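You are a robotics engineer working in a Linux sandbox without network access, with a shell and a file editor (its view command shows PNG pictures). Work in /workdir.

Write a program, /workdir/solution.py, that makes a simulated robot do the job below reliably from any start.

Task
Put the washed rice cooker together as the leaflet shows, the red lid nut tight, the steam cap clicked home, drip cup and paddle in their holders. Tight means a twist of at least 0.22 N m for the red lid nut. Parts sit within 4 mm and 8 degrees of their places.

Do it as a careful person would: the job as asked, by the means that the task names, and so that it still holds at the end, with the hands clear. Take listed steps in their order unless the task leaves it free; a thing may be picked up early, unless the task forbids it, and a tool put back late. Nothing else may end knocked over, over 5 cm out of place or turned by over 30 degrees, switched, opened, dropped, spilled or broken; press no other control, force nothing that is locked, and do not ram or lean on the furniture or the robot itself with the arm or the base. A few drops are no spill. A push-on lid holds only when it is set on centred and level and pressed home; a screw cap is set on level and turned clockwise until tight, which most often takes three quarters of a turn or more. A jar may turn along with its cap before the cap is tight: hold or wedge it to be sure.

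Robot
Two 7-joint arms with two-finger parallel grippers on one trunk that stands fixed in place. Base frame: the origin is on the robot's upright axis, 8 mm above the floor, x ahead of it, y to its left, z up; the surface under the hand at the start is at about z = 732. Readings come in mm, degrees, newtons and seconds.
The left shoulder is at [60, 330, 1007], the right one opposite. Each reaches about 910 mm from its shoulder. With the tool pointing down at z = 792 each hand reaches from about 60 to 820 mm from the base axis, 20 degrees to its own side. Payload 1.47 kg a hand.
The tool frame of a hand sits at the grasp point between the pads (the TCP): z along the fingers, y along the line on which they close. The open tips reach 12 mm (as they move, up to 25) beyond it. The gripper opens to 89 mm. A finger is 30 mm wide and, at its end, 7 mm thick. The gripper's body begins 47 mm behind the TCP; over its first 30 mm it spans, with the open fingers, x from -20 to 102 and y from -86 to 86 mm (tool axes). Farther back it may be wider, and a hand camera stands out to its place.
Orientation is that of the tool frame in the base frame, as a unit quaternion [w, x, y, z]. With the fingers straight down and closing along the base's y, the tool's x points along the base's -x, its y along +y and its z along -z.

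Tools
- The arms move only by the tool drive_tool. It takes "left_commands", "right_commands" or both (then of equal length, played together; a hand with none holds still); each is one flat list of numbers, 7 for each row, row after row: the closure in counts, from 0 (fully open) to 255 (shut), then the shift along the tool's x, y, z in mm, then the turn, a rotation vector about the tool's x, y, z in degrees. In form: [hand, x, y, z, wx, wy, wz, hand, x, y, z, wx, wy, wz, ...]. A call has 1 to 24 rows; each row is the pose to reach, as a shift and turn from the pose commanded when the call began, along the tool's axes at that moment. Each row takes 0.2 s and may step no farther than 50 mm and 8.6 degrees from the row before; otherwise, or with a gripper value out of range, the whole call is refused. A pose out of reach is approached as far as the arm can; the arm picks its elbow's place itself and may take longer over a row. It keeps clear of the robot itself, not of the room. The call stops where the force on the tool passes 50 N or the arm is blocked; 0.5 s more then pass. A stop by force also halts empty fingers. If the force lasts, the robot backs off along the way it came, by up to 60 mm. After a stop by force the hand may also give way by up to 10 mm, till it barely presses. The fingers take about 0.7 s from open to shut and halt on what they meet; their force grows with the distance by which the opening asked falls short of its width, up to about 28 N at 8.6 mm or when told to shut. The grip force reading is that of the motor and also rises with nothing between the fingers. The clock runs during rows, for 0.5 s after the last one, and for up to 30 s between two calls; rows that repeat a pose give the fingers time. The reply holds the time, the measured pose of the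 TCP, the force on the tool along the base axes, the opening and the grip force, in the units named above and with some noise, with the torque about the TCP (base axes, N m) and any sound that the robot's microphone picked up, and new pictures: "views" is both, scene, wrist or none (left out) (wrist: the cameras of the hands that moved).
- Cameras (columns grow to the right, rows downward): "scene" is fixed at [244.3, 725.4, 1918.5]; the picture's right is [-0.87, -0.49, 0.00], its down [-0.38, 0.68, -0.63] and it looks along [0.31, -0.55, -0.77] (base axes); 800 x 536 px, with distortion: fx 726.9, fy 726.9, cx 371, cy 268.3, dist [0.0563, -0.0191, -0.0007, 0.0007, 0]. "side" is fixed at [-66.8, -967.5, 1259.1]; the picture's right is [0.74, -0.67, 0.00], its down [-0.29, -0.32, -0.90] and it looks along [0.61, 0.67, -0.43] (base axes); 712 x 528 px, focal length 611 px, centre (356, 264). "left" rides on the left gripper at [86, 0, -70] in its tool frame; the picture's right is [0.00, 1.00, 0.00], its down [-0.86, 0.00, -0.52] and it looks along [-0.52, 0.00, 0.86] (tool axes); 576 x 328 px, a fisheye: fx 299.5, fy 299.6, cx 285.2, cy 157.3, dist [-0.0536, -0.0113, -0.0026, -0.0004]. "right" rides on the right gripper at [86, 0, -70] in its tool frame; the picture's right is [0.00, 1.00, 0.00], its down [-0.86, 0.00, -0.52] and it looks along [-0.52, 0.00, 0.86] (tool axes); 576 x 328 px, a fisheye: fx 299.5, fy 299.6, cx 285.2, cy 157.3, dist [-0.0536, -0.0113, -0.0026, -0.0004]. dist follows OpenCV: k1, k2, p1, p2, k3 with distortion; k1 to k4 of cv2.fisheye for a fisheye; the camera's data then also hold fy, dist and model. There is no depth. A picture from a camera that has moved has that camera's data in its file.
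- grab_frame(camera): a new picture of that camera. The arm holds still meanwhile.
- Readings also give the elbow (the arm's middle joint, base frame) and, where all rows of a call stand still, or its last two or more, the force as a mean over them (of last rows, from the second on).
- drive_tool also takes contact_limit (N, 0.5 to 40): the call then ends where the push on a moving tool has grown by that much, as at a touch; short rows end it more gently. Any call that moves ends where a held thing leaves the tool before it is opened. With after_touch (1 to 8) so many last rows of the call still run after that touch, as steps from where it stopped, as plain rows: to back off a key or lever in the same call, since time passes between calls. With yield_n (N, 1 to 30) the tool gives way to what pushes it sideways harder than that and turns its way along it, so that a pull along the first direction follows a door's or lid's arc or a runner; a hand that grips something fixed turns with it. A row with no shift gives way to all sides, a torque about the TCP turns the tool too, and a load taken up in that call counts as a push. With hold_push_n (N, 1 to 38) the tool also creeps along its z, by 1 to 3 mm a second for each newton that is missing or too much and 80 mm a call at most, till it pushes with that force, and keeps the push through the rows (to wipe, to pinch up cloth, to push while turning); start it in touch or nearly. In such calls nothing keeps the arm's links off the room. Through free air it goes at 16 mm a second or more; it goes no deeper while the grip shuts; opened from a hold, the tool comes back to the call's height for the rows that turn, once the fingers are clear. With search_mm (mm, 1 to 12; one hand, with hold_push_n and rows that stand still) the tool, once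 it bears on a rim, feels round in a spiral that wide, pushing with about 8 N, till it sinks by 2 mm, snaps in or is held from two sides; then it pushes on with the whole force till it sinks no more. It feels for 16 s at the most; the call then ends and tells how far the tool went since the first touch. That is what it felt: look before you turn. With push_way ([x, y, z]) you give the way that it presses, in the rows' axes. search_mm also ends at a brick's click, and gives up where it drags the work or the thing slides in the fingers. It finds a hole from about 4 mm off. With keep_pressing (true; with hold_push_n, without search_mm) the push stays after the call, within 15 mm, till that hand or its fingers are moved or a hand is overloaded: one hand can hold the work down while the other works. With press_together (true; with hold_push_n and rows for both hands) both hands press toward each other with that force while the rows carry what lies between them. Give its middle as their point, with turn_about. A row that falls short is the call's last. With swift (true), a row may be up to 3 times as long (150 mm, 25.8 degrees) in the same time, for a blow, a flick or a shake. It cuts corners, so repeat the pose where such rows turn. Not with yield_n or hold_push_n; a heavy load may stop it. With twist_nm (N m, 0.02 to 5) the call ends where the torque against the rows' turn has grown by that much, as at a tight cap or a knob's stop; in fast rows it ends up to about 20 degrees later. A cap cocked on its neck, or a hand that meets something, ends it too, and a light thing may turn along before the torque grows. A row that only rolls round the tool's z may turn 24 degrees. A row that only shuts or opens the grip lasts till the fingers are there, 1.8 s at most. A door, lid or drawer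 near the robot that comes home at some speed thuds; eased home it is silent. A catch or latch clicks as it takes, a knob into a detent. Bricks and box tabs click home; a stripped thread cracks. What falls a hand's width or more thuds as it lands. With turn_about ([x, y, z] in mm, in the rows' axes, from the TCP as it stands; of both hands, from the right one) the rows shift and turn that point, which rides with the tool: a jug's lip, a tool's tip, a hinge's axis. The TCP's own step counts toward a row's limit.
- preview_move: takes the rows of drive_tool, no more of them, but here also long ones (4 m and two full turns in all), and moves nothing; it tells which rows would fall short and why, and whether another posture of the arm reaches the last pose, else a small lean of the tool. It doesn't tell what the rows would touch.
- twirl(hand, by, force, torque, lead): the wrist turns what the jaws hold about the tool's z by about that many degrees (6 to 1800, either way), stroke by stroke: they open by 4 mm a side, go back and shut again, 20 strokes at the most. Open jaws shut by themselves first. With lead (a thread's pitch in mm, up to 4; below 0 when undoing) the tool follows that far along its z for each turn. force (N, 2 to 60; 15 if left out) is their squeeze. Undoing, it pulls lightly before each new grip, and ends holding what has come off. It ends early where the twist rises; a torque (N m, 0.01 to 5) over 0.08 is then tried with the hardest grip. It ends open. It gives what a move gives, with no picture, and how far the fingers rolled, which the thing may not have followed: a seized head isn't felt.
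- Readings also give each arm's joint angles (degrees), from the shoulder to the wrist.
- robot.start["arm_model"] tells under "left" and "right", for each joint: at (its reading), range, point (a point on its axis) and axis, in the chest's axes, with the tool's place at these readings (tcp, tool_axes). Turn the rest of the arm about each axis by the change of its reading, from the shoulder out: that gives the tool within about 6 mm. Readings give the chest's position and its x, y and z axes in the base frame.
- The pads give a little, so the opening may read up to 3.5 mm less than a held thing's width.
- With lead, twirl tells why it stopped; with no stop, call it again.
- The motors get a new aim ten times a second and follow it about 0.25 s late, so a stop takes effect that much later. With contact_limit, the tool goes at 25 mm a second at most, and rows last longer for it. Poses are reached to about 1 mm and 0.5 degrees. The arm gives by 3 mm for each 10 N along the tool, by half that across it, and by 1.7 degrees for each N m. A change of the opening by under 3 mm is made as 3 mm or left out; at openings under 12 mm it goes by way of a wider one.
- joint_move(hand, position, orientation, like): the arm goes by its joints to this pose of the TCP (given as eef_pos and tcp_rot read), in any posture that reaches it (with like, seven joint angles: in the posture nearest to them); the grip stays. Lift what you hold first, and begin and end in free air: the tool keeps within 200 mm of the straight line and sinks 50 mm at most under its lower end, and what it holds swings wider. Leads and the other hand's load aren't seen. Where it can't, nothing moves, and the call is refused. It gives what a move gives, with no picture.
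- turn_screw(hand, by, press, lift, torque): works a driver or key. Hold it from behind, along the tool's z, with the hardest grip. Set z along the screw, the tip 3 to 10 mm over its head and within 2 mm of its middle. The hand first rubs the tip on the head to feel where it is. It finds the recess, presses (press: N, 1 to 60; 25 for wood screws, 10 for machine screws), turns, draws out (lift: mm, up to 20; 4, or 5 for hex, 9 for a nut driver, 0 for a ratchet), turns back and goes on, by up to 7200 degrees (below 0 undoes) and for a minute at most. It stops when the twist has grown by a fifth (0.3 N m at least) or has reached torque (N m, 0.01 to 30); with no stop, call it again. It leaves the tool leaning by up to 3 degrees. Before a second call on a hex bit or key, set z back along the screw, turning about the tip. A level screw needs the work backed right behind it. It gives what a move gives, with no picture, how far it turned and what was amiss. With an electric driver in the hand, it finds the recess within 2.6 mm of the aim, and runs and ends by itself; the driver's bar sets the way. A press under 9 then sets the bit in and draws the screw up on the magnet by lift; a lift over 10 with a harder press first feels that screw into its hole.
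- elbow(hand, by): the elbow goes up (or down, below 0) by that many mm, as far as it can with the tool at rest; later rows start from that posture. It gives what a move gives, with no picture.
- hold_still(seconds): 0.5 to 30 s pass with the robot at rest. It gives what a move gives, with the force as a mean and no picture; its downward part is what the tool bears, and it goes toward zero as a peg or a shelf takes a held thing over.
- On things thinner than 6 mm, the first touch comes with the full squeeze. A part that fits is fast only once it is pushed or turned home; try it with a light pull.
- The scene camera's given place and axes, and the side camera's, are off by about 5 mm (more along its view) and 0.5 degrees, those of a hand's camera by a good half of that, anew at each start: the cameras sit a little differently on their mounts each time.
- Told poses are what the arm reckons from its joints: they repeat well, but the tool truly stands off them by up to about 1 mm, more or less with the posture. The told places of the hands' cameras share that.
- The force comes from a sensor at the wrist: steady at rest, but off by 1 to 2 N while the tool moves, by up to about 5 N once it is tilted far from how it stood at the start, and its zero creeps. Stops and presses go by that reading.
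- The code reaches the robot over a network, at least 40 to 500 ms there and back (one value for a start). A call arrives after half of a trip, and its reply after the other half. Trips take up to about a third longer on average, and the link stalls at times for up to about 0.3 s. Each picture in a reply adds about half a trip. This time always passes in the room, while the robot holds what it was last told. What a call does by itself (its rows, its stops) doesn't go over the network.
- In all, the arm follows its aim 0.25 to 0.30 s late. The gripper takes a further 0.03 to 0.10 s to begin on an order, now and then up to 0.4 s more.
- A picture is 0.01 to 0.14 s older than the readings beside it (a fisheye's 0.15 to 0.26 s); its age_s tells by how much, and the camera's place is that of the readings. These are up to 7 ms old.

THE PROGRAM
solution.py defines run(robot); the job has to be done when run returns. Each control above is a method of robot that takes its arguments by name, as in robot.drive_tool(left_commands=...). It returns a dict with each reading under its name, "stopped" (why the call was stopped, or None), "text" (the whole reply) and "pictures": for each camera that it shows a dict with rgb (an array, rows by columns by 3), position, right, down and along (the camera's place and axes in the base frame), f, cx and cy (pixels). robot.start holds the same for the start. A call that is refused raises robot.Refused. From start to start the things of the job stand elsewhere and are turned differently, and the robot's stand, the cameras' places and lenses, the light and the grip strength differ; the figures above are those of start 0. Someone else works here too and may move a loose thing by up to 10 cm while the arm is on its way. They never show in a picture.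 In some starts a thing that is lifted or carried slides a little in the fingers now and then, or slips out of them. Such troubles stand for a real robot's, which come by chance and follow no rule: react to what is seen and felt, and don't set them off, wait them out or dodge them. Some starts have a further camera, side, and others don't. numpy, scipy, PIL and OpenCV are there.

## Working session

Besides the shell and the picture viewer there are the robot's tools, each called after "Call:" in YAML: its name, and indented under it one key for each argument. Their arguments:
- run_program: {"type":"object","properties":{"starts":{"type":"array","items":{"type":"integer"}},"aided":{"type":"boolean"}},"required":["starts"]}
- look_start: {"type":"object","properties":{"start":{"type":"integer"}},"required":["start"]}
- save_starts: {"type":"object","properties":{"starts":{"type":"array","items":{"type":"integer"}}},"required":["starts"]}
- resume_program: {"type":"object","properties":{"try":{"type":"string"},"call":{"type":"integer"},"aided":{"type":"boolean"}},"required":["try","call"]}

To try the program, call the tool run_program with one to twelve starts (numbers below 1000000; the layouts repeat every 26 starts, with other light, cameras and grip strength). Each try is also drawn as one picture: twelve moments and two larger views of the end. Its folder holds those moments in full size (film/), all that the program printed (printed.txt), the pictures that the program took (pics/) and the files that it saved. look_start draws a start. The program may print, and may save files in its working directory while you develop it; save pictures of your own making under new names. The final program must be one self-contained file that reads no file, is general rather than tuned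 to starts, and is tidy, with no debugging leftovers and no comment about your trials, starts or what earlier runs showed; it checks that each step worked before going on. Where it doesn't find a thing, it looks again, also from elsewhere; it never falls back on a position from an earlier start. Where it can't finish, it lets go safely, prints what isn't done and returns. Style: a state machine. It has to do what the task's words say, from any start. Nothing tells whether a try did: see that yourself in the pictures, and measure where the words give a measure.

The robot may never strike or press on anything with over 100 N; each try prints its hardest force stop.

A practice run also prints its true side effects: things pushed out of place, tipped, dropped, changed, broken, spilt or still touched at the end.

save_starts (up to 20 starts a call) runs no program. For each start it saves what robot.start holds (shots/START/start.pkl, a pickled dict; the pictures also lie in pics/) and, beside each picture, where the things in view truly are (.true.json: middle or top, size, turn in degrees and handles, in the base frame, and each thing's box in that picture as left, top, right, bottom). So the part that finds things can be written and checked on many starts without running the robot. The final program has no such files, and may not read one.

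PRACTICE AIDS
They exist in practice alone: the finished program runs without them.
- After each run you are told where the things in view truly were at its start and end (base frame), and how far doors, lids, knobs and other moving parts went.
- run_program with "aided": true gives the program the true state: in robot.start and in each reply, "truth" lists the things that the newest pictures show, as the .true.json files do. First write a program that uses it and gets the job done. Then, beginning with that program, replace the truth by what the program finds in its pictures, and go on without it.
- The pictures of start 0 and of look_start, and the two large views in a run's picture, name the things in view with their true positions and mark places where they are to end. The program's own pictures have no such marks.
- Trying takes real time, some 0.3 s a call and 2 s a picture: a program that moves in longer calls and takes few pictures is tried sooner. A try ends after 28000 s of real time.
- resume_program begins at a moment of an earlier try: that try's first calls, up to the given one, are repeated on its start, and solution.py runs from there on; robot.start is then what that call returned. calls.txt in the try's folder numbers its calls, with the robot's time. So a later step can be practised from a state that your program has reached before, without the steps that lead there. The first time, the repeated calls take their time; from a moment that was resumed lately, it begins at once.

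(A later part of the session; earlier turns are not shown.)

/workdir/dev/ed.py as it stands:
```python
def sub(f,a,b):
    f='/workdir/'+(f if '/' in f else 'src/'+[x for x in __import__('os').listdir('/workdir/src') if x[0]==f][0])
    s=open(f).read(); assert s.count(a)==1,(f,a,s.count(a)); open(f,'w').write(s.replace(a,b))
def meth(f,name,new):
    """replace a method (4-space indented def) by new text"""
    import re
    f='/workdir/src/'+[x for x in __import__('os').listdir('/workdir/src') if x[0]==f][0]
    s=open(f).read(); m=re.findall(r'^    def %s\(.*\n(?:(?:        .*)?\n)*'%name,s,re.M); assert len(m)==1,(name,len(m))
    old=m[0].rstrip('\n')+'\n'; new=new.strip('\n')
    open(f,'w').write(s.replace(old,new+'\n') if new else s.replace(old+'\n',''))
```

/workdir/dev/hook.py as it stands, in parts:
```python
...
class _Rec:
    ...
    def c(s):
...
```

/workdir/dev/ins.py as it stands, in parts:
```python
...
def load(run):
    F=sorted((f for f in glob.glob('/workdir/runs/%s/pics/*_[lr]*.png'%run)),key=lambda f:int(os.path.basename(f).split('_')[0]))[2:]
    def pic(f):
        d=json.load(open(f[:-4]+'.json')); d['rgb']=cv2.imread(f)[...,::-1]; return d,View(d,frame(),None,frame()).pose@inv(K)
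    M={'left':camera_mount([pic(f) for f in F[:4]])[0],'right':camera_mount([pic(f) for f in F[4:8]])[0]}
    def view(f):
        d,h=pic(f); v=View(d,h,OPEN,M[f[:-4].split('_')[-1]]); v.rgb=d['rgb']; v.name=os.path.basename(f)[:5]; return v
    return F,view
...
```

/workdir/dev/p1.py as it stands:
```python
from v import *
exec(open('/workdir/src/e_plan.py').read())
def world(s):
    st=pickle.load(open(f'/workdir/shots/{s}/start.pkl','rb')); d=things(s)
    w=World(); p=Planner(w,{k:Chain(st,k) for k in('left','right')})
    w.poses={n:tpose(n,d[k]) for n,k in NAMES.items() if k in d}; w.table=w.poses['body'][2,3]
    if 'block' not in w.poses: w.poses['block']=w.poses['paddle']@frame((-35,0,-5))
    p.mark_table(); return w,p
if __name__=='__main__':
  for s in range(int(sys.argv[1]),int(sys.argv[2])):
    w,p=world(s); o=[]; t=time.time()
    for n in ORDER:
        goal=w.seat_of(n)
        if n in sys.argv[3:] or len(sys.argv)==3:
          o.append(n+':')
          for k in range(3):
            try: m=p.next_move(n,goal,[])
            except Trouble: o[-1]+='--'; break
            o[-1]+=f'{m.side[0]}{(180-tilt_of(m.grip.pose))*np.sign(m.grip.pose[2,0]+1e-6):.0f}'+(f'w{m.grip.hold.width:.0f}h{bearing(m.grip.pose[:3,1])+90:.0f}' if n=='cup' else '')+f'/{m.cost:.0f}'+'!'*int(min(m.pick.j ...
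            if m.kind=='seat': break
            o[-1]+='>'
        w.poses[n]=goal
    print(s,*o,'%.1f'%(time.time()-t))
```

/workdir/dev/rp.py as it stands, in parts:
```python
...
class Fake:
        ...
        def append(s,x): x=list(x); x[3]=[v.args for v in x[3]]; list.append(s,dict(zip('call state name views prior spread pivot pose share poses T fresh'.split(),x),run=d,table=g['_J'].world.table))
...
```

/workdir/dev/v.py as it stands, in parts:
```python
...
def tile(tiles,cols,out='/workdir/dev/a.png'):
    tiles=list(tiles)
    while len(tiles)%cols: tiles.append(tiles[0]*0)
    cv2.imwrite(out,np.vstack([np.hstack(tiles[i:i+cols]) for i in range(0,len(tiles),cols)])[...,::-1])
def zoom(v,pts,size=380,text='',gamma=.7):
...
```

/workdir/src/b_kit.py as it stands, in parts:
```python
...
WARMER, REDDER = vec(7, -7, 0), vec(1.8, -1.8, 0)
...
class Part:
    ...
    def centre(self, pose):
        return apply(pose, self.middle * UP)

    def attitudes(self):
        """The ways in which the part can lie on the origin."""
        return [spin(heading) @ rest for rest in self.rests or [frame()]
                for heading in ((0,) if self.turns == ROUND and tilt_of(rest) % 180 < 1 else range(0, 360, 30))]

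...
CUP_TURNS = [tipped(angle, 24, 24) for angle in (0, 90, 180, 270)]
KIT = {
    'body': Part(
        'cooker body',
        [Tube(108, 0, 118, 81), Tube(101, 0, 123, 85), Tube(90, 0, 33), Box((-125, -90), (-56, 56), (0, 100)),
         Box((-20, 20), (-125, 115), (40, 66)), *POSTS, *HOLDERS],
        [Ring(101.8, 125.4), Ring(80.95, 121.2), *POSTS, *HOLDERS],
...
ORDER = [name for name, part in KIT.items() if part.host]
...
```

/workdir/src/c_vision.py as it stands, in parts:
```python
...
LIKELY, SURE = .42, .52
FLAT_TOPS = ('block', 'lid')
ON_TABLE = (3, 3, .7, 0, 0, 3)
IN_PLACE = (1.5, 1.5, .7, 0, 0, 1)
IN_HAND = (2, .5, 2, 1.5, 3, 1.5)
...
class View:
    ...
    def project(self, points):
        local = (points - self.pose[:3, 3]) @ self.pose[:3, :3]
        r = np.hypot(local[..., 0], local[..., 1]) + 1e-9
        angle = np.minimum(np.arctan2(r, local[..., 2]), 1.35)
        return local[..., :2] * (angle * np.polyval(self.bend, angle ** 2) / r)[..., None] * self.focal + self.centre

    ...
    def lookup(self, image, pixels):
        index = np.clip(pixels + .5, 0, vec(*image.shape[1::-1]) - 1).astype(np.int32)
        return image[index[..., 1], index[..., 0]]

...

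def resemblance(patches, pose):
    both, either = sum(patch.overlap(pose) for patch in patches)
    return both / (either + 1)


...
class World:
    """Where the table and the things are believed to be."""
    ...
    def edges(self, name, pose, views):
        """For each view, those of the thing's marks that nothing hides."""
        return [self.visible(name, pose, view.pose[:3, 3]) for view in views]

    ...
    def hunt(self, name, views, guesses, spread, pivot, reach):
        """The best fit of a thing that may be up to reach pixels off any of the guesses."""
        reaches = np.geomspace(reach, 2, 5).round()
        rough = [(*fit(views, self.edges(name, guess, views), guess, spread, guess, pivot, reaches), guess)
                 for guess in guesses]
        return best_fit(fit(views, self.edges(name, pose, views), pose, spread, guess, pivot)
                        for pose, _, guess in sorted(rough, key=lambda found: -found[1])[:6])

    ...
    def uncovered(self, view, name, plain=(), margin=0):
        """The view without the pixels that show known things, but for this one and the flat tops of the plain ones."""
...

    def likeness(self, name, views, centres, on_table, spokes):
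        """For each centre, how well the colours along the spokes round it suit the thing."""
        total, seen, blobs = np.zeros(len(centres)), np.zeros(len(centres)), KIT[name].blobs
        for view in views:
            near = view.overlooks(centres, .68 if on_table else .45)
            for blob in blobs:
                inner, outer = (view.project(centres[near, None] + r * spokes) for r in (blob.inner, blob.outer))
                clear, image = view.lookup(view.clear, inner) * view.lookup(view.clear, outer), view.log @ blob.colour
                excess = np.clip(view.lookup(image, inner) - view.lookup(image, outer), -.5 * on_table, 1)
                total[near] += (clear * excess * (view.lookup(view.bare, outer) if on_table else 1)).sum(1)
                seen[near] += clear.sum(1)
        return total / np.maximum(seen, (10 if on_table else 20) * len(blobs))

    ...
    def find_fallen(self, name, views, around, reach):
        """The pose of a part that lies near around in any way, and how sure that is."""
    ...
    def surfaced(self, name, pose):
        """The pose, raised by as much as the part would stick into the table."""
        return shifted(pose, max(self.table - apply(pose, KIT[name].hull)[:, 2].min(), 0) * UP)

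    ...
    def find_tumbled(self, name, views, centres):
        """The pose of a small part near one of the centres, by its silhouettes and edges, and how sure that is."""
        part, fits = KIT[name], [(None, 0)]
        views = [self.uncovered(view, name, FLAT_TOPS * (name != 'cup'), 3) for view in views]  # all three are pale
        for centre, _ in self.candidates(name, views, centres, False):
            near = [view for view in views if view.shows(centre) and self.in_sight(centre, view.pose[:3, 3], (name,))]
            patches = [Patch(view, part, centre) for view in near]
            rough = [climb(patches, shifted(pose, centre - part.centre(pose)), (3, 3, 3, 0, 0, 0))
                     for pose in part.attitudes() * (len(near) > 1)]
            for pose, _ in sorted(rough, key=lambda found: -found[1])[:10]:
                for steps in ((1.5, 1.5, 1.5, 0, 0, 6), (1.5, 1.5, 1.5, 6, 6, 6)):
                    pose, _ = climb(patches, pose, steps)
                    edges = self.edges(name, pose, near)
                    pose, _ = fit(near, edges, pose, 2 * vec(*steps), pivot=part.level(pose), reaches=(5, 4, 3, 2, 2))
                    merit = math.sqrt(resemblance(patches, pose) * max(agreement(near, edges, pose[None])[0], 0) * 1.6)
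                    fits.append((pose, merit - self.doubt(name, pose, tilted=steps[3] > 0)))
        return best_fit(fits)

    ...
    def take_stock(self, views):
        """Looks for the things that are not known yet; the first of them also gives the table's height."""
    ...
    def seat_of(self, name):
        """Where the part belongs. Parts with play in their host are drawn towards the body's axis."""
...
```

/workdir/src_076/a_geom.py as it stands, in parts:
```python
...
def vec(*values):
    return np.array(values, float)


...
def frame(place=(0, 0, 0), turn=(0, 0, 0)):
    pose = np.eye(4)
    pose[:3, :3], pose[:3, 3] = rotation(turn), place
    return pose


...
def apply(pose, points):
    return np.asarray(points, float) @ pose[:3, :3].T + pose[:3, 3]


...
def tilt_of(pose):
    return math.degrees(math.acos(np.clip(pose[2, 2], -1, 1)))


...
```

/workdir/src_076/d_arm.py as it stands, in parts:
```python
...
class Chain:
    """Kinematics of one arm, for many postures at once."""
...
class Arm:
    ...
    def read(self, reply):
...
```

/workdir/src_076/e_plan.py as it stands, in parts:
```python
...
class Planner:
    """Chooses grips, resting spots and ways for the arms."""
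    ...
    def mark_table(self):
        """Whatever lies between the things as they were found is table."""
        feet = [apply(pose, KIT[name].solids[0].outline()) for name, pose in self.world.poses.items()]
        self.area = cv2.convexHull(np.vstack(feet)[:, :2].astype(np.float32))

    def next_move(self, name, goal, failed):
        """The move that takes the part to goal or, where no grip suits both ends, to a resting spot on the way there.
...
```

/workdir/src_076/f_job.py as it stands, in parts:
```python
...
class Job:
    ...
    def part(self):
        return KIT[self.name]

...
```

```bash
cd /workdir; cat src/e_plan.py; ls dev/*.py
```

```text
# ---------------------------------------------------------------- planning

DETOUR = 5
GLANCES = [(0, 22), (45, 55), (-45, 55), (0, 38), (0, 55), (0, 5), (0, 68)]


@dataclass
class Grip:
    """The hand's pose in the frame of the part that it holds."""
    pose: np.ndarray
    hold: Hold
    cost: float

    @property
    def opening(self):
        return self.hold.width + self.hold.play


@dataclass
class Stance:
    """An arm's posture with which it has a grip on a part that lies at pose."""
    pose: np.ndarray
    joints: np.ndarray
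    cost: float


@dataclass
class Move:
    """It ends in the part's 'seat', at a 'relay' on the way there or, after trouble, 'aside'; or it is a 'drag'."""
    side: str
    grip: Grip
    pick: Stance
    put: Stance
    kind: str = 'relay'
    hover: float = 30
    cant: np.ndarray = field(default_factory=frame)

    @property
    def cost(self):
        return self.grip.cost + self.pick.cost + self.put.cost


def grips_of(part):
    grips = []
    for hold in part.holds:
        for heading, lean in itertools.product(hold.headings, hold.leans):
            hand, tip = tool(heading, lean), tip_reach(hold.width)
            bite = apply(hand, (-13 * np.clip(lean / 40, -1, 1), 0, tip - max(abs(lean) - 50, 0) * .35))
            bite[2] = apply(hand, [(-15, 0, tip), (15, 0, tip)])[:, 2].min()
            skew = 0 if hold.cost < ASKEW else abs(wrap(2 * heading)) / 2
            pose = inv(hold.rest) @ shifted(hand, hold.point - bite)
            grips.append(Grip(pose, hold, hold.cost + (lean / 45) ** 2 + skew / 15))
    return grips


def way_off(hand):
    """The steepest way in which a hand can leave a grip, sliding along its pads."""
    return unit(UP - hand[..., 2, 1:2] * hand[..., :3, 1])


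def repeats(hands, tried):
    """For each of the hand's poses, how many of the tried ones have the fingers in much the same place."""
    return sum((norm((hands - hand)[:, :3, 3]) < 30) & (abs(hands[:, :3, 1] @ hand[:3, 1]) > .94) for hand in tried)


class Planner:
    """Chooses grips, resting spots and ways for the arms."""

    def __init__(self, world, chains):
        self.world, self.chains = world, chains
        self.area = None

    def arm_gap(self, side, poses, joints, opening, skip=(), extra=None, slim=1):
        """Room round the hand in each pose, and with joints round the forearm; the fingers' counts slim times."""
        spheres = hand_spheres(opening)
        centres, radii = spheres[:, :3] @ poses[:, :3, :3].transpose(0, 2, 1) + poses[:, None, :3, 3], spheres[:, 3]
        if joints is not None:
            tools, points, _ = self.chains[side].forward(joints)
            forearm = np.linspace(points[:, 5], points[:, 3], 5, axis=1) + (poses - tools)[:, None, :3, 3]
            centres, radii = np.concatenate([centres, forearm], 1), np.r_[radii, [55] * 5]
        gap = np.minimum(self.world.gap(centres, skip, extra), centres[..., 2] - self.world.table) - radii
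        return (gap * np.where(radii < 7, slim, 1)).min(1)

    def stances(self, name, side, grip, poses, rise=50, shunned=()):
        """For each of the poses, the best way to have this grip on the part there and to lift it by rise.

        The fingers rather keep away from where the shunned poses of the hand have them.
        """
        part, chain = KIT[name], self.chains[side]
        options = (np.array(poses)[:, None] @ np.array([spin(turn) for turn in part.turns])).reshape(-1, 4, 4)
        hands = options @ grip.pose
        joints, cost = np.zeros((len(options), 7)), np.full(len(options), np.inf)
        near = (hands[:, 2, 2] < .05) & (chain.stretch(hands) < 720) \
            & (abs(hands[:, 2, 1]) < np.where(abs(options[:, 2, 2]) < .2, .2, .6))
        if near.any():
            joints[near], cost[near] = chain.solve(hands[near], rise=rise)
            if tilt_of(part.slant):
                cost[near] += chain.solve(options[near] @ part.slant @ grip.pose, joints[near], rise)[1] / 4
        cost += 2 * repeats(hands, shunned)
        found = []
        for pose, rows in zip(poses, np.arange(len(options)).reshape(len(poses), -1)):
            some = rows[np.isfinite(cost[rows])]
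            if len(some):
                gap = self.arm_gap(side, hands[some], joints[some], grip.opening, extra={name: pose}, slim=3)
                cost[some] += np.where(gap > 1, 4 / np.maximum(gap, 1), np.inf) + 3 * abs(hands[some, 2, 1])
            best = rows[cost[rows].argmin()]
            found.append(Stance(options[best], joints[best], cost[best]))
        return found

    def viewpoints(self, place, distance, skip, used):
        """(side, pose, joints) from which a hand's camera has the place in the middle of its picture.

        The best come first, but for as many as have been used before.
        """
        found = []
        for side, chain in sorted(self.chains.items(), key=lambda item: norm(place - item[1].shoulder)):
            hands = np.array([tool(bearing(place - chain.shoulder) + aside, lean) for aside, lean in GLANCES])
            hands[:, :3, 3] = place - hands[:, :3, :3] @ (CAMERA_AT + distance * CAMERA_ALONG)
            joints, strain = chain.solve(hands)
            usable = np.isfinite(strain) & (self.arm_gap(side, hands, joints, OPEN) > 30)
            found += [(side, hands[i], joints[i]) for i in np.flatnonzero(usable)]
        found = [found[(used + i) % len(found)] for i in range(len(found))]
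        found.sort(key=lambda viewpoint: not self.world.in_sight(place, apply(viewpoint[1], CAMERA_AT), skip))
        return found if len(found) > 2 or distance > 450 else found + self.viewpoints(place, distance + 70, skip, used)

    def poke(self, name, place, preferred, opening, tips):
        """The best (side, pose, tip) to come down on a place of a part; tips has a point of the tool for each lean."""
        options = []
        for (side, chain), (lean, tip) in itertools.product(self.chains.items(), tips.items()):
            hands = np.array([tool(bearing(place - chain.shoulder) + aside, lean) for aside in range(-90, 91, 30)])
            hands[:, :3, 3] = place - hands[:, :3, :3] @ tip
            joints, strain = chain.solve(hands, rise=40)
            gap = self.arm_gap(side, hands, joints, opening, (name,), slim=3)
            cost = strain + np.where(gap > 6, 10 / np.maximum(gap, 6), np.inf) + lean / 100 + 2 * (side != preferred)
            options += [(cost[i], side, hands[i], tip) for i in np.flatnonzero(np.isfinite(cost))]
        if not options:
            raise Trouble('no way found to touch the %s' % KIT[name].label)
        return min(options, key=lambda option: option[0])[1:]

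    def free_spots(self, name):
        """Poses in which the part can rest on the table, within reach of both arms and no more upset than it is."""
        part, spots, chosen = KIT[name], [], []
        upset = max(tilt_of(self.world.poses[name]), tilt_of(part.attitudes()[0])) + 15
        attitudes = [pose for pose in part.attitudes() if tilt_of(pose) < upset]
        places = itertools.product(range(400, 720, 40), range(-440, 441, 40))
        for place in sorted(places, key=lambda place: math.dist(place, (520, 0))):
            if len(chosen) < 8 and all(math.dist(place, other) > 110 for other in chosen):
                for pose in frame((*place, self.world.table)) @ attitudes:
                    points = apply(pose, part.hull)
                    room = self.world.gap(np.vstack([points, points.mean(0)]), (name,)).min()
                    if room > 30 and self.on_table(points):
                        spots.append(pose)
                        chosen += [place] * (place not in chosen)
        return spots

    def on_table(self, points):
        return all(cv2.pointPolygonTest(self.area, (x, y), False) >= 0 for x, y, _ in points)

    def mark_table(self):
        """Whatever lies between the things as they were found is table."""
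        feet = [apply(pose, KIT[name].solids[0].outline()) for name, pose in self.world.poses.items()]
        self.area = cv2.convexHull(np.vstack(feet)[:, :2].astype(np.float32))

    def next_move(self, name, goal, failed):
        """The move that takes the part to goal or, where no grip suits both ends, to a resting spot on the way there.

        The grips of the failed moves are avoided.
        """
        part, moves = KIT[name], []
        hover, tried = part.entry + part.sag, [move.pick.pose @ move.grip.pose for move in failed]
        for side, grip in itertools.product(self.chains, grips_of(part)):
            grip.cost += sum(side == move.side and np.allclose(grip.pose, move.grip.pose) for move in failed) ** 2 / 2
            pick, = self.stances(name, side, grip, [self.world.poses[name]], shunned=tried)
            for cant in [frame()] + [part.cant] * (tilt_of(part.cant) > 0):
                put, = self.stances(name, side, grip, [goal @ cant], hover)
                put.cost += tilt_of(cant) if grip.hold.seats else np.inf
                if np.isfinite(put.cost):
                    break
            turn = inv(goal @ cant) @ put.pose
            moves.append(Move(side, grip, pick, put, 'seat', hover, inv(turn) @ cant @ turn))
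        best = min(moves, key=lambda move: move.cost)
        spots = self.free_spots(name) if best.cost > DETOUR else []
        if spots:
            best = self.by_way_of(name, moves, spots)
        if not np.isfinite(best.cost):
            drags = [self.drag(name, side, *pinch) for side in self.chains for pinch in self.pinches(name, side, tried)]
            best = min([best, *drags], key=lambda move: move.cost)
        if not np.isfinite(best.cost):
            raise Trouble('no grip found for the %s' % part.label)
        return best

    def pinches(self, name, side, tried):
        """The easiest few (grip, stance) with a fingertip's hold on a small part's middle or on a large part's rim."""
        part, pose, chain = KIT[name], self.world.poses[name], self.chains[side]
        points = apply(pose, part.hull)
        if points[:, 2].min() > self.world.table + 6 or self.world.gap(points, (name,)).min() < -3:
            return []
        middle = points.mean(0)
        places = middle + np.ptp(points, axis=0) * grid((.2, .2), (.2, .2), (.25, .25)) if part.rests \
            else apply(pose, .94 * part.marks[0].edges()[::3, :3])
        attitudes = np.array([tool(bearing(middle - chain.shoulder) + aside, 40 + lean) @ spin(roll)
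                              for aside, lean, roll in grid((84, 12), (35, 7), (30, 15))])
        widths = np.ptp(points @ attitudes[:, :3, 1].T, axis=0) if part.rests else np.full(len(attitudes), 20)
        found = []
        for width in range(8, 73, 4):
            hold = Hold(middle, width, (), (), cost=ASKEW, seats=False)
            bites = [frame((x, 0, 5 - tip_reach(width))) for x in (0, 10)]
            hands = np.vstack([shifted(attitudes[abs(widths - width) <= 2] @ bite, place)
                               for bite in bites for place in places])
            hands = hands[chain.stretch(hands) < 650]
            for rise in (0, 15, 30, 45):
                raised = shifted(hands, rise * way_off(hands))
                hands = hands[self.arm_gap(side, raised, None, width + hold.play, slim=3) > 5]
            if len(hands):
                joints, cost = chain.solve(hands, rise=45)
                gap = self.arm_gap(side, hands, joints, width + hold.play, slim=3)
                cost += np.where(gap > 5, 20 / gap, np.inf) + 5 * abs(hands[:, 2, 1]) + 2 * repeats(hands, tried)
                found += [(Grip(inv(pose) @ hands[i], hold, ASKEW), Stance(pose, joints[i], cost[i]))
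                          for i in np.flatnonzero(np.isfinite(cost))]
        return sorted(found, key=lambda pinch: pinch[1].cost)[:6]

    def drag(self, name, side, grip, pick):
        """The move that best slides a pinched part towards the shoulder, into the open and square to the arm."""
        part, chain = KIT[name], self.chains[side]
        changes, clear = np.array(grid((90, 22.5), (90, 22.5), 0, 0, 0, (24, 12))), True
        least = min(self.world.gap(apply(pick.pose, part.hull), (name,)).min() - 1, 6)
        for share in np.arange(1, 7) / 6:
            poses = varied(pick.pose, share * changes, part.level(pick.pose))
            joints, strain = chain.solve(poses @ grip.pose, pick.joints, 45)
            room = self.world.gap(np.array([apply(pose, part.hull) for pose in poses]), (name,)).min(1)
            clear &= np.isfinite(strain) & (room > least) \
                & (self.arm_gap(side, poses @ grip.pose, joints, grip.opening, (name,), slim=3) > 4)
        outward = poses[:, :3] @ vec(0, 0, part.middle, 1) - chain.shoulder
        skew = abs(wrap(2 * (bearing(poses[:, :3, 0]) - bearing(outward)))) / 2 * (not part.rests)
        cost = np.where(clear, strain / 4 + (norm(outward) + 3 * skew - 2 * np.minimum(room, 50)) / 20, np.inf)
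        best = cost.argmin()
        return Move(side, grip, pick, Stance(poses[best], joints[best], cost[best]), 'drag')

    def by_way_of(self, name, moves, spots):
        """The first of the cheapest series of moves, where the grip may be changed at any of the spots."""
        upset = tilt_of(self.world.poses[name]) + 15
        moves = sorted(moves, key=lambda move: move.grip.cost + move.pick.cost)[:8] \
            + sorted(moves, key=lambda move: move.grip.cost + move.put.cost)[:8] \
            + [move for move in moves if move.grip.hold.cost < ASKEW and 45 < tilt_of(move.grip.hold.rest) < upset]
        stances = [self.stances(name, move.side, move.grip, spots) + [move.put] for move in moves]
        costs = np.array([[stance.cost for stance in row] for row in stances])
        grips, to_go = vec(*(move.grip.cost for move in moves)), np.r_[[np.inf] * len(spots), 0]
        for _ in range(3):
            to_go[:-1] = DETOUR / 2 + (costs[:, :-1].T + grips + (costs + to_go).min(1)).min(1)
        totals = (costs + to_go).T + grips + [move.pick.cost for move in moves]
        spot, way = np.unravel_index(totals.argmin(), totals.shape)
        if spot == len(spots) or not np.isfinite(totals.min()):
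            return moves[way]
        return Move(moves[way].side, moves[way].grip, moves[way].pick, stances[way][spot])

    def way_out(self, name, move):
        """A move that ends the given one on a free spot of the table or, failing that, where it began.

        It comes down from high enough for the part to hang anyhow, where the arm reaches that high.
        """
        high = min(norm(apply(inv(move.grip.pose), KIT[name].hull) - PAD).max() + 15, 180)
        for spots, hover in itertools.product((self.free_spots(name), [move.pick.pose]), (high, min(high, 90))):
            put = min(self.stances(name, move.side, move.grip, spots, hover) if spots else [],
                      key=lambda stance: stance.cost, default=None)
            if put and np.isfinite(put.cost):
                return Move(move.side, move.grip, move.pick, put, 'aside', hover)
        return Move(move.side, move.grip, move.pick, move.pick, 'aside', 50)

    def way_up(self, name, pose, up):
        """The shortest shift along the table after which nothing is in the way of lifting the part along up."""
        shifts = np.array(grid((32, 8), (32, 8), 0))
        column = apply(pose, KIT[name].hull) + np.arange(5, 130, 12)[:, None, None] * up
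        gaps = self.world.gap(column + shifts[:, None, None], (name,)).min((1, 2))
        return shifts[(np.minimum(gaps, 8) - norm(shifts) / 8).argmax()]

    def route(self, arm, goal, joints, load, gentle):
        """Legs from one (pose, joints) to the next of a low way to goal that keeps the arm and its load clear.

        A load is (name, pose in hand). A gentle way rises and falls in straight lines; a swift one needs more room.
        """
        chain, start, end = arm.chain, (arm.aim, arm.joints), (goal, joints)
        skip = load[:1] if load else ()

        def room(poses, postures):
            gap = self.arm_gap(arm.side, poses, postures, min(arm.width, OPEN), skip)
            if load:
                points = np.array([apply(pose @ load[1], KIT[load[0]].hull) for pose in poses])
                gap = np.minimum(gap, self.world.leeway(points, load[0]).min(1))
            return gap

        def raised(pose, seed):
            """The pose itself and some above it, drawn towards the shoulder where they are out of reach."""
            inward = unit((chain.shoulder - pose[:3, 3]) * (1, 1, 0))
            found = [(0, (pose, seed))]
            for rise in (40, 90, 140, 200, 270, 340):
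                poses = [shifted(pose, rise * UP + back * inward) for back in (0, 12, 30, 60, 110)]
                postures, strain = chain.solve(poses, found[-1][1][1], rise=1)
                found += [(rise, (poses[i], postures[i])) for i in np.flatnonzero(np.isfinite(strain))[:1]]
            return found

        ends = room(*map(np.array, zip(start, end)))
        pairs = sorted(itertools.product(raised(*start), raised(*end)),
                       key=lambda pair: sum(rise + 30 * (rise > 0) for rise, _ in pair)
                       + 2 * bool(load) * max(pose[2, 3] for _, (pose, _) in pair))
        for margin, slope in ((min(KIT[load[0]].sag, 45), .25) if gentle else (70, .45), (30, .25), (15, .1), (6, .05)):
            for (rise, out), (fall, over) in pairs:
                up, down = ((out[0], arm.joints), (over[0], joints)) if gentle else (out, over)
                legs = [(start, up)] * (rise > 0) + [(out, over)] + [(down, end)] * (fall > 0)
                poses, postures = map(np.concatenate, zip(*(
                    chain.between(a, b, np.linspace(0, 1, 6 + int(np.abs(b[1] - a[1]).max() / 2))) for a, b in legs)))
                needed = np.minimum(ends[0] - 4 + slope * norm((poses - poses[0])[:, :2, 3]),
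                                    ends[1] - 4 + slope * norm((poses - poses[-1])[:, :2, 3]))
                if (room(poses, postures) > np.minimum(needed, margin)).all():
                    return legs
        raise Trouble('no clear way for the %s arm' % arm.side)


dev/arm0.py
dev/base.py
dev/c1.py
dev/c2.py
dev/c3.py
dev/cal.py
dev/crops.py
dev/cupc.py
dev/cupd.py
dev/cupe.py
dev/cupf.py
dev/cupv.py
dev/d1.py
dev/d2.py
dev/d3.py
dev/d4.py
dev/e1.py
dev/e2.py
dev/e3.py
dev/e_.py
dev/ed.py
dev/fa.py
dev/ft.py
dev/ft2.py
dev/g1.py
dev/g2.py
dev/h1.py
dev/h10.py
dev/h2.py
dev/h3.py
dev/h4.py
dev/h5.py
dev/h6.py
dev/h7.py
dev/h8.py
dev/h9.py
dev/hook.py
dev/ins.py
dev/ins2.py
dev/ins3.py
dev/jm.py
dev/k187.py
dev/k187b.py
dev/l1.py
dev/land.py
dev/lay.py
dev/log.py
dev/m1.py
dev/m194.py
dev/m2.py
dev/m3.py
dev/m4.py
dev/m5.py
dev/m6.py
dev/m7.py
dev/m8.py
dev/mall.py
dev/meas.py
dev/model.py
dev/mont.py
dev/mv.py
dev/off.py
dev/ov.py
dev/p1.py
dev/p10.py
dev/p11.py
dev/p12.py
dev/p2.py
dev/p3.py
dev/p4.py
dev/p5.py
dev/p6.py
dev/p7.py
dev/p8.py
dev/p9.py
dev/peek.py
dev/pics.py
dev/pin187.py
dev/q.py
dev/r1.py
dev/rep.py
dev/rib.py
dev/rp.py
dev/s1.py
dev/s10.py
dev/s11.py
dev/s12.py
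dev/s13.py
dev/s194.py
dev/s216.py
dev/s9.py
dev/slips.py
dev/sv.py
dev/t1.py
dev/t2.py
dev/t_.py
dev/tab.py
dev/tl.py
dev/up.py
dev/v.py
dev/v1.py
dev/v2.py
dev/w1.py
dev/w2.py
dev/w3.py
dev/when.py
dev/when2.py
dev/when3.py
dev/x0.py
dev/x1.py
dev/x2.py
dev/x3.py
dev/x4.py
dev/x5.py
dev/x6.py
dev/x7.py
dev/z.py
dev/z2.py
```

```bash
cd /workdir/dev; cat ft2.py; cat > leaf.py <<'E'
from ins import *
T=[]
for run in ['076_start%d'%s for s in (211,213,215,216,217,220)]:
    F,view=load(run); w=World(); vs=[view(f) for f in F[:8]]; w.take_stock(vs)
    xs=np.arange(1300,299,-4); ys=np.arange(800,-901,-4)
    P=np.stack(np.meshgrid(xs,ys,indexing='ij')+(np.full((len(xs),len(ys)),w.table),),-1).astype(float)
    S=[]
    for v in vs:
        u=w.uncovered(v,None,(),2); px=v.project(P); ok=(v.lookup(u.clear,px)>0)
        S.append(np.where(ok[...,None],v.lookup(v.rgb,px),np.nan))
    T.append(np.nan_to_num(np.nanmedian(S,0)).astype(np.uint8))
tile(T,3)
E
python leaf.py 2>&1 | grep -v Warn
```

```text
"""python ft2.py run:first_call_of_search:part ..."""
from ft import *
from log import calls
exec(open('/workdir/src/e_plan.py').read())
def case(a):
    d,c,n=a.split(':'); d=d.replace('_','_start'); c=int(c); f=f'cache/ft2_{a}.pkl'
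    C=[x for x in calls(d) if not isinstance(x[2],str)]; T={}
    g=views_of(d,c,c+22)[:3]
    for k,kw,r in C[:int(g[-1].name)+1]:
        if r.get('pictures'): T.update({SHORT[t['name']]:t for t in r.get('truth',[]) if t['name'] in SHORT})
    w=World(); w.table=T['body']['foot_top_z'][0]
    for m,t in T.items():
        if t['tilt']<10 and m!=n: w.poses[m]=frame((*t['centre'][:2],t['foot_top_z'][0]),(0,0,t['yaw']+90))@frame(-vec(*MID[m])*(1,1,0))
        elif m!=n: w.poses[m]=frame(t['centre'])@frame(-vec(*MID[m]))
    w.poses.setdefault('block',w.poses['paddle']@inv(KIT['paddle'].on_block))
    ax=g[0].pose; around=ax[:3,3]+ax[:3,2]*(w.table+20-ax[2,3])/ax[2,2]
    return n,g,w,around,T[n],C[0][2]
if __name__=='__main__':
  for a in sys.argv[1:]:
    n,g,w,around,t,st=case(a); t0=time.time()
    p,m=w.find_fallen(n,g,around,230)
    print(a,'m%.2f'%m,p is not None and ('e%.0f'%norm(apply(p,MID[n])-t['centre']),'t%d/%d'%(tilt_of(p),t['tilt']),'hov%.0f'%w.unsettled(n,p)),'%.0fs'%(time.time()-t0),end=' ')
    if m>.5:
        P=Planner(w,{k:Chain(st,k) for k in('left','right')}); w.poses[n]=p; P.area=np.float32([(450,-650),(880,-650),(880,400),(450,400)])
        try: mv=P.next_move(n,w.seat_of(n),[]); print(mv.side,mv.kind,round(mv.cost,1),end='')
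        except Trouble as e: print(e,end='')
    print(flush=True)
  T.append(np.nan_to_num(np.nanmedian(S,0)).astype(np.uint8))
```

View /workdir/dev/a.png

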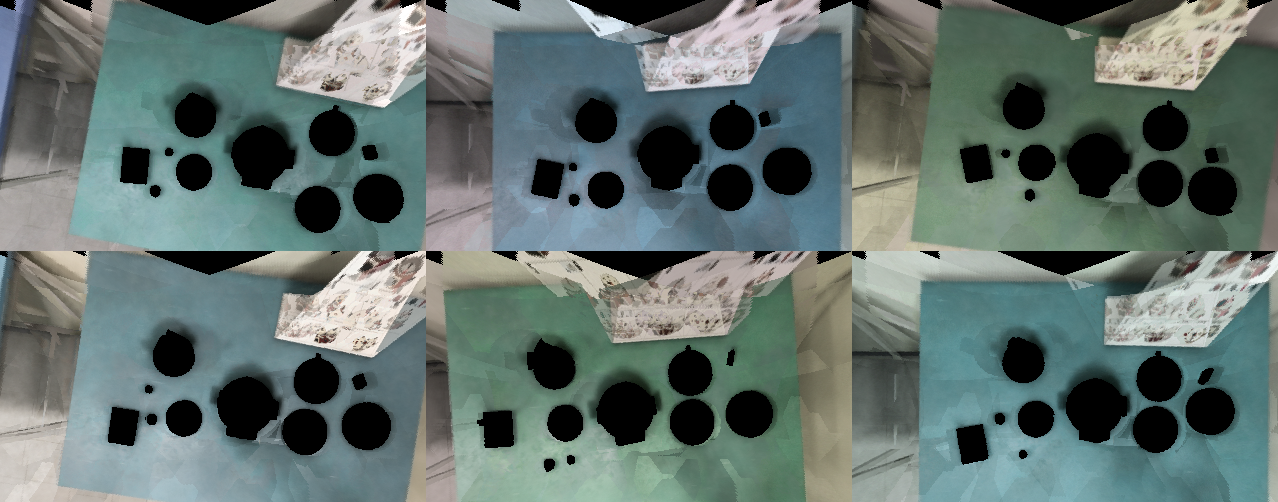

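View /workdir/runs/076_start216/film/11_1044s.png

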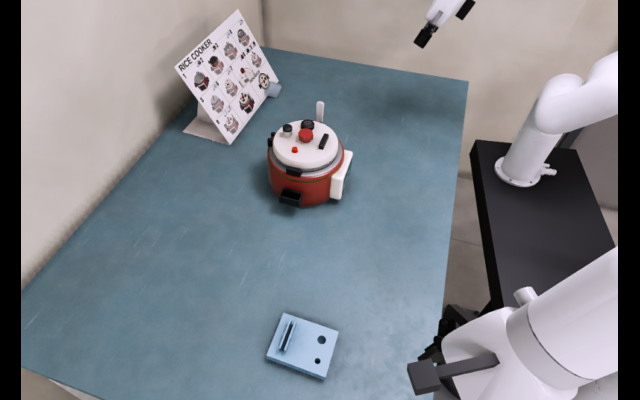

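```bash
cd /workdir/dev; python - <<'E'
import cv2,numpy as np
I=[cv2.imread(f'/workdir/runs/076_start216/pics/{i}_right.png') for i in (514,517,522,536)]
cv2.imwrite('b.png',np.vstack([np.hstack(I[:2]),np.hstack(I[2:])]))
E
```

```text
(no output)
```

View /workdir/dev/b.png

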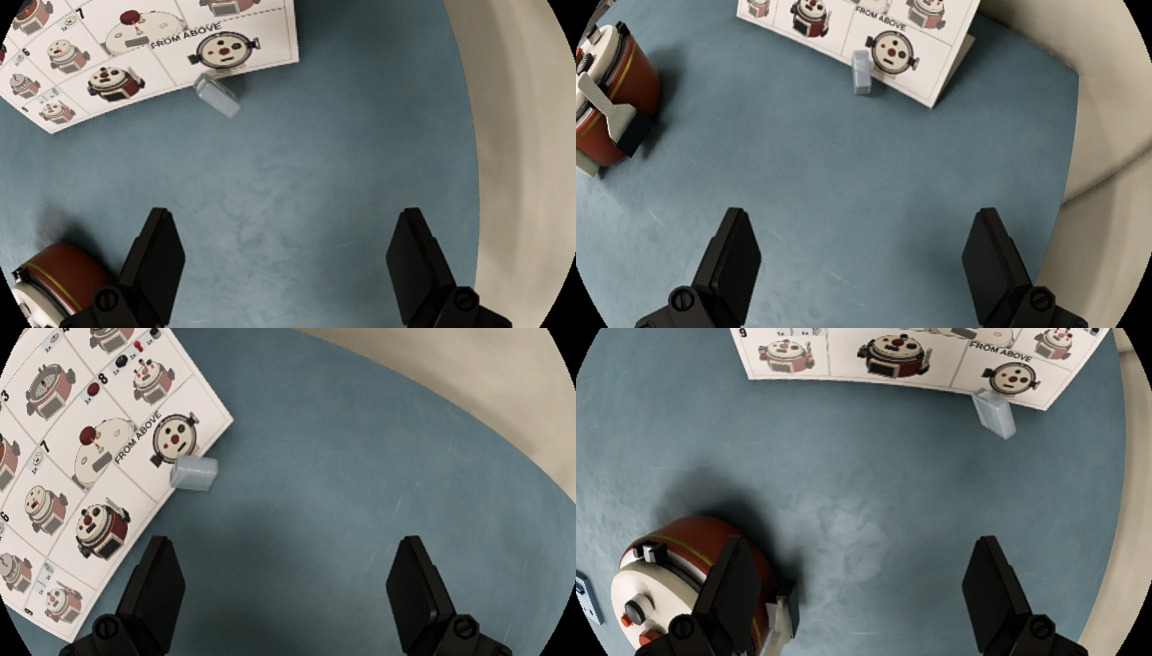

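```bash
cd /workdir/dev; cat ft.py; echo ----; cat fa.py | head -40; echo ---; ls cache | tr '\n' ' ' | cut -c1-1500; nproc; cat > s216b.py <<'E'
from ins import *
F,view=load('076_start216')
w=World(); w.take_stock([view(f) for f in F[:8]])
p=Planner(w,{k:Chain(st,k) for k in('left','right')}); p.mark_table()
for n in ORDER[:-1]: w.poses[n]=w.seat_of(n)
V={int(os.path.basename(f).split('_')[0]):f for f in F}
vs=[view(V[i]) for i in (514,517,522,536)]
G=[frame((870,-588,w.table))@a for a in KIT['cup'].attitudes() if abs(a[2,1])<.5]
pose,share=w.hunt('cup',vs,G,(3,3,3,3,3,3),frame((0,0,24)),6); print(pose.round(2),share)
for t in range(4):
    w.poses['cup']=w.surfaced('cup',pose@CUP_TURNS[t])
    try: m=p.next_move('cup',w.seat_of('cup'),[]); print(tilt_of(w.poses['cup']),m.side,m.kind,m.cost)
    except Trouble as e: print(e)
E
python s216b.py
```

```text
"""fallen-part finder on logged searches: python ft.py run ..."""
from v import *
from crops import views_of
import re
MID={'body':(-8.5,2.5,74.5),'plate':(9.5,0,26.5),'pot':(0,0,56),'insert':(0,0,31),'gasket':(0,0,7),'lid':(0,0,20),'nut':(0,0,12),'cap':(0,0,13),'pin':(0,0,15),'weight':(0,0,13),'paddle':(0,0,82.5),'cup':(0,0,24),'block':(0,0,21)}
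def cases(d):
    f=f'cache/ft_{d}.pkl'; txt=open(f'/workdir/runs/{d}/printed.txt').read()
    S=re.findall(r"== (\w+) \['(\w+)'\] call (\d+)",txt); spans=[(n,int(c),int(S[i+1][2]) if i+1<len(S) else 10**6) for i,(k,n,c) in enumerate(S) if k=='search']
    from log import calls
    T={SHORT[t['name']]:t for t in calls(d)[0][2]['truth'] if t['name'] in SHORT}; V=views_of(d); seen=set()
    for v in V: T.update(v.T); v.A=dict(T)
    for n,a,b in spans:
        vs=[v for v in V if a<int(v.name)<=b]
        for i in range(0,len(vs),3):
            g=vs[i:i+3]; T=g[-1].A; key=(n,tuple(T[n]['centre']),tuple((g[0].pose[:3,3]/20).round()))
            if key in seen or len(g)<2: continue
            seen.add(key); w=World(); w.table=T['body']['foot_top_z'][0]
            for m,t in T.items():
                if t['tilt']<10 and m!=n: w.poses[m]=frame((*t['centre'][:2],t['foot_top_z'][0]),(0,0,t['yaw']+90))@frame(-vec(*MID[m])*(1,1,0))
                elif m!=n: w.poses[m]=frame(t['centre'])@frame(-vec(*MID[m]))
            if 'block' not in w.poses:
                t=V[0].A['paddle']; w.poses['block']=frame((*t['centre'][:2],t['foot_top_z'][0]),(0,0,t['yaw']+90))@inv(KIT['paddle'].on_block)
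            ax=g[0].pose; around=ax[:3,3]+ax[:3,2]*(w.table+20-ax[2,3])/ax[2,2]
            yield n,g,w,around,T[n]
if __name__=='__main__':
    tiles=[]; only=[a for a in sys.argv[1:] if a in KIT]
    for d in sys.argv[1:]:
        if d in KIT: continue
        for n,g,w,around,t in cases(d.replace('_','_start')):
            if only and n not in only: continue
            t0=time.time(); p,m=w.find_fallen(n,g,around,230); vis=sum(n in v.T and bool(v.lookup(v.clear,v.project(vec(*t['centre'])))) for v in g)
            e=None if p is None else apply(p,MID[n])-t['centre']
            print(d,g[0].name,n,'vis',vis,'dist %d'%norm(g[0].pose[:3,3]-t['centre']),'m %.2f'%m,e,p is not None and 'tilt %d/%d sh %.2f'%(tilt_of(p),t['tilt'],w.track(n,g,p,IN_PLACE,KIT[n].level(p))[1]),'%.1fs'%(time.time()-t0),flush=True)
            if p is not None and m>.45:
                tiles+=[zoom(v,apply(p,w.edges(n,p,[v])[0][:,:3] if len(w.edges(n,p,[v])[0]) else KIT[n].hull),170,'%.2f'%m) for v in (g*2)[:3]]
    if tiles: tile(tiles[:54],9)
----
from rp import *
import importlib.util
sys.path.insert(0,'/workdir')
T=tracks(*sys.argv[1:])
import types; m=types.ModuleType('s2'); sys.modules['s2']=m
exec(''.join(open('/workdir/src/%s.py'%f).read() for f in 'a_geom b_kit d_arm c_vision'.split()),m.__dict__); globals().update({k:v for k,v in m.__dict__.items() if not k.startswith('__')})
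tiles=[]
for t in T:
    if t['name']=='body' and t['state']=='sight' and t['poses']['pot'][2,3]>t['table']+60:
        w=World(); w.table=t['table']; w.poses=t['poses']; V=[View(*a) for a in t['views']]
        s=w.shown('body',t['prior'],V)
        print(t['run'],t['call'],len(s[0]),'share %.2f cert %.2f'%(t['share'],w.certainty('body',V,t['pose'],t['share'])))
        im=cv2.resize(t['views'][0][0]['rgb'][...,::-1].copy(),None,fx=1.5,fy=1.5)
        for p in V[0].project(apply(t['prior'],s[0][:,:3])): cv2.circle(im,tuple((p*1.5).astype(int).tolist()),1,(0,255,255),-1)
        tiles.append(im)
cv2.imwrite('a.png',np.vstack(tiles[:2]))
---
020_start19.pkl 020_start2.pkl 020_start23.pkl 020_start9.pkl 022_start0.pkl 022_start1.pkl 022_start10.pkl 022_start11.pkl 022_start12.pkl 022_start3.pkl 022_start4.pkl 022_start5.pkl 022_start6.pkl 022_start7.pkl 022_start8.pkl 022_start9.pkl 026_start11.pkl 029_start10.pkl 030_start39.pkl 030_start40.pkl 030_start41.pkl 030_start42.pkl 030_start43.pkl 030_start44.pkl 030_start45.pkl 030_start46.pkl 030_start48.pkl 039_start61.pkl 039_start62.pkl 039_start64.pkl 039_start66.pkl 039_start68.pkl 039_start70.pkl 051_start132.pkl cups.pkl cupviews.pkl fail_cap.pkl fail_cup.pkl fail_gasket.pkl fail_insert.pkl fail_lid.pkl fail_nut.pkl fail_paddle.pkl fail_pin.pkl fail_plate.pkl fail_pot.pkl fail_weight.pkl ins3.pkl 
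2
[[  -0.87   -0.43    0.23  864.1 ]
 [  -0.42    0.9     0.08 -588.07]
 [  -0.24   -0.03   -0.97  794.28]
 [   0.      0.      0.      1.  ]] 0.573394495412844
165.95245160303784 right relay 9.638664906168717
103.9709529350705 right relay 7.925748008013612
14.04754839696216 right relay 6.057028258766434
76.02904706492951 right relay 13.746629431134759
```

```bash
cd /workdir; head -20 src/a_geom.py; cat dev/mk.sh; cat dev/ed.py; python - <<'E'
import re
p='/workdir/src/c_vision.py'; s=open(p).read()
s=s.replace('''    def likeness(self, name, views, centres, on_table, spokes):''','''    def table_only(self, view, name):
        """The view without known things, and without the leaflet and the room, which are wide and warm in colour."""
        rest = self.uncovered(view, name, margin=3)
        warm = np.where(rest.clear, view.bare < 1, view.clear == 0)
        backdrop = warm & (distance_transform_edt(distance_transform_edt(warm) < WIDE) < 1.5 * WIDE)
        rest.clear = rest.clear * cv2.erode((~backdrop).astype(np.uint8), np.ones((5, 5)))
        return rest

    def likeness(self, name, views, centres, on_table, spokes):''')
s=s.replace('''        views = [self.uncovered(view, name, FLAT_TOPS * (name != 'cup'), 3) for view in views]  # all three are pale
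''','''        views = [self.table_only(view, name) if name == 'cup' else self.uncovered(view, name, FLAT_TOPS, 3)
                 for view in views]  # the pale cup only stands out against the table
''')
s=s.replace("FLAT_TOPS = ('block', 'lid')\n","FLAT_TOPS = ('block', 'lid')\nWIDE = 38\n")
s=s.replace("distance_transform_edt(distance_transform_edt(warm) < WIDE)","depth(depth(warm) < WIDE)")
s=s.replace('''def resemblance(patches, pose):''','''def depth(region):
    """How many pixels deep each pixel lies inside a region."""
    return cv2.distanceTransform(region.astype(np.uint8), cv2.DIST_L2, 5)


def resemblance(patches, pose):''')
open(p,'w').write(s)
E
grep -n "depth" src/*.py | head -20; cd dev; cat > s216.py <<'E'
from ins import *
F,view=load('076_start216')
w=World(); w.take_stock([view(f) for f in F[:8]])
for n in ORDER[:-1]: w.poses[n]=w.seat_of(n)
V={int(os.path.basename(f).split('_')[0]):f for f in F}
P=vec(870,-588,w.table+24); T=[]; M=[]
for ids in ((514,517,522),(526,530,533),(536,539,543)):
    vs=[view(V[i]) for i in ids]; name='cup'; part=KIT[name]
    t=time.time(); pose,m=w.find_fallen(name,vs,vec(800,-600,0),230); print(ids,m,None if pose is None else (part.centre(pose),tilt_of(pose),pose[:3,1]),time.time()-t)
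    for v in vs:
        u=w.table_only(v,name); M.append(cv2.resize(np.where(u.clear[...,None],v.rgb,v.rgb//3),None,fx=.7,fy=.7))
        T.append(zoom(v,apply(pose,w.edges(name,pose,[v])[0][:,:3]),135))
tile(M,3,'b.png'); tile(T,9,'c.png'); b,c=cv2.imread('b.png'),cv2.imread('c.png'); cv2.imwrite('a.png',np.vstack([b,c[:,:b.shape[1]]]))
E
python s216.py
```

```text
"""Puts the washed rice cooker together, part by part, in the order of its leaflet.

Lengths are in mm, angles in degrees, forces in N. A pose is a 4 x 4 matrix in the base frame.
"""
import copy
import itertools
import math
from dataclasses import dataclass, field

import cv2
import numpy as np
from scipy.spatial.transform import Rotation


# ---------------------------------------------------------------- geometry

def vec(*values):
    return np.array(values, float)


cd /workdir; cat src/a_geom.py src/b_kit.py src/d_arm.py src/c_vision.py src/e_plan.py src/f_job.py > solution.py
if [ "$1" != final ]; then cat dev/hook.py dev/model.py >> solution.py; echo >> solution.py; echo "$1" >> solution.py; fi
python -c "import solution"
def sub(f,a,b):
    f='/workdir/'+(f if '/' in f else 'src/'+[x for x in __import__('os').listdir('/workdir/src') if x[0]==f][0])
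    s=open(f).read(); assert s.count(a)==1,(f,a,s.count(a)); open(f,'w').write(s.replace(a,b))
def meth(f,name,new):
    """replace a method (4-space indented def) by new text"""
    import re
    f='/workdir/src/'+[x for x in __import__('os').listdir('/workdir/src') if x[0]==f][0]
    s=open(f).read(); m=re.findall(r'^    def %s\(.*\n(?:(?:        .*)?\n)*'%name,s,re.M); assert len(m)==1,(name,len(m))
    old=m[0].rstrip('\n')+'\n'; new=new.strip('\n')
    open(f,'w').write(s.replace(old,new+'\n') if new else s.replace(old+'\n',''))
src/c_vision.py:123:def depth(region):
src/c_vision.py:316:        backdrop = warm & (depth(depth(warm) < WIDE) < 1.5 * WIDE)
src/f_job.py:554:        landed = any(arm.sink(self.hand_for(goal, depth), 3, stride) for depth, stride in
src/f_job.py:555:                     ((entry - 4, 2), (proud + 3, 4), (proud - 12, 1.2)) if depth < self.height())
(514, 517, 522) 0.4357795989899948 (array([ 879.03, -584.94,  766.48]), 8.537736462515939e-07, array([-0.29,  0.96, -0.  ])) 4.838812589645386
(526, 530, 533) 0.2845380586548897 (array([ 863.96, -589.4 ,  768.8 ]), 0.0, array([ 0.44, -0.9 , -0.  ])) 4.2047340869903564
(536, 539, 543) 0.4948488362140305 (array([ 865.2 , -586.88,  767.84]), 1.7075472925031877e-06, array([-0.33,  0.94,  0.  ])) 5.763206481933594
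```

View /workdir/dev/a.png

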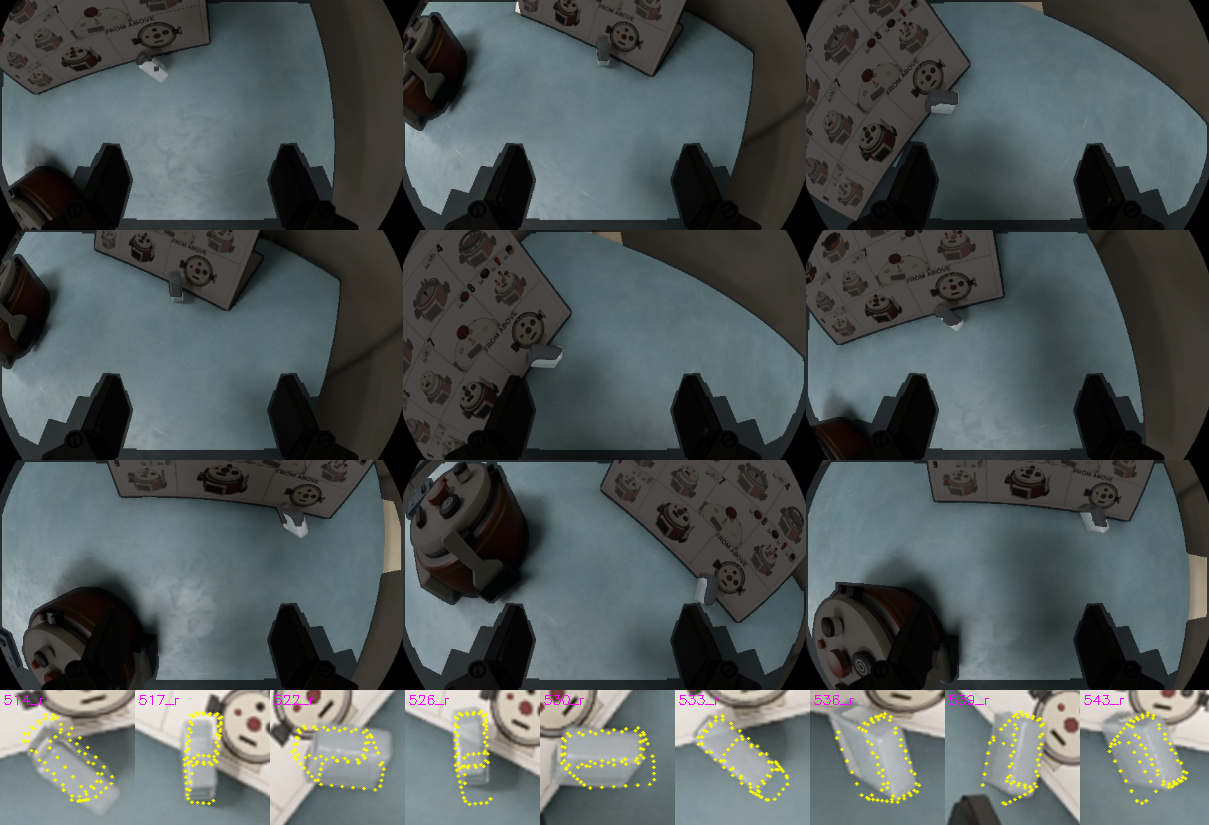

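```bash
cd /workdir/dev; python - <<'E'
from ed import *
meth('c','table_only','''
    def table_only(self, view, name):
        """The view without known things, and without the leaflet and the room, which are wide and warm in colour."""
        rest, warmth = self.uncovered(view, name, margin=3), view.log @ WARMER
        wide = cv2.erode(np.where(rest.clear, view.bare < 1, 1 - view.clear), np.ones((WIDE, WIDE))) * rest.clear > 0
        if wide.any():
            limit = .8 * np.percentile(warmth[wide], 20) + .2 * np.percentile(warmth[rest.clear > 0], 25)
            rest.clear = rest.clear * cv2.erode((warmth < limit).astype(np.uint8), np.ones((3, 3)))
        return rest
''')
sub('c','WIDE = 38','WIDE = 71')
sub('c','''def depth(region):
    """How many pixels deep each pixel lies inside a region."""
    return cv2.distanceTransform(region.astype(np.uint8), cv2.DIST_L2, 5)


''','')
E
python s216.py
```

```text
(514, 517, 522) 0.4160043997733638 (array([ 872.72, -585.8 ,  773.59]), 25.083010961641236, array([-0.37,  0.93, -0.  ])) 4.650198459625244
(526, 530, 533) 0.5386237064655051 (array([ 875.98, -584.07,  768.24]), 1.7075472925031877e-06, array([-0.39,  0.92, -0.  ])) 3.680777072906494
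(536, 539, 543) 0.5540660552323835 (array([ 871.48, -586.06,  769.57]), 152.284906982299, array([ 0.45, -0.89,  0.01])) 4.800570249557495
```

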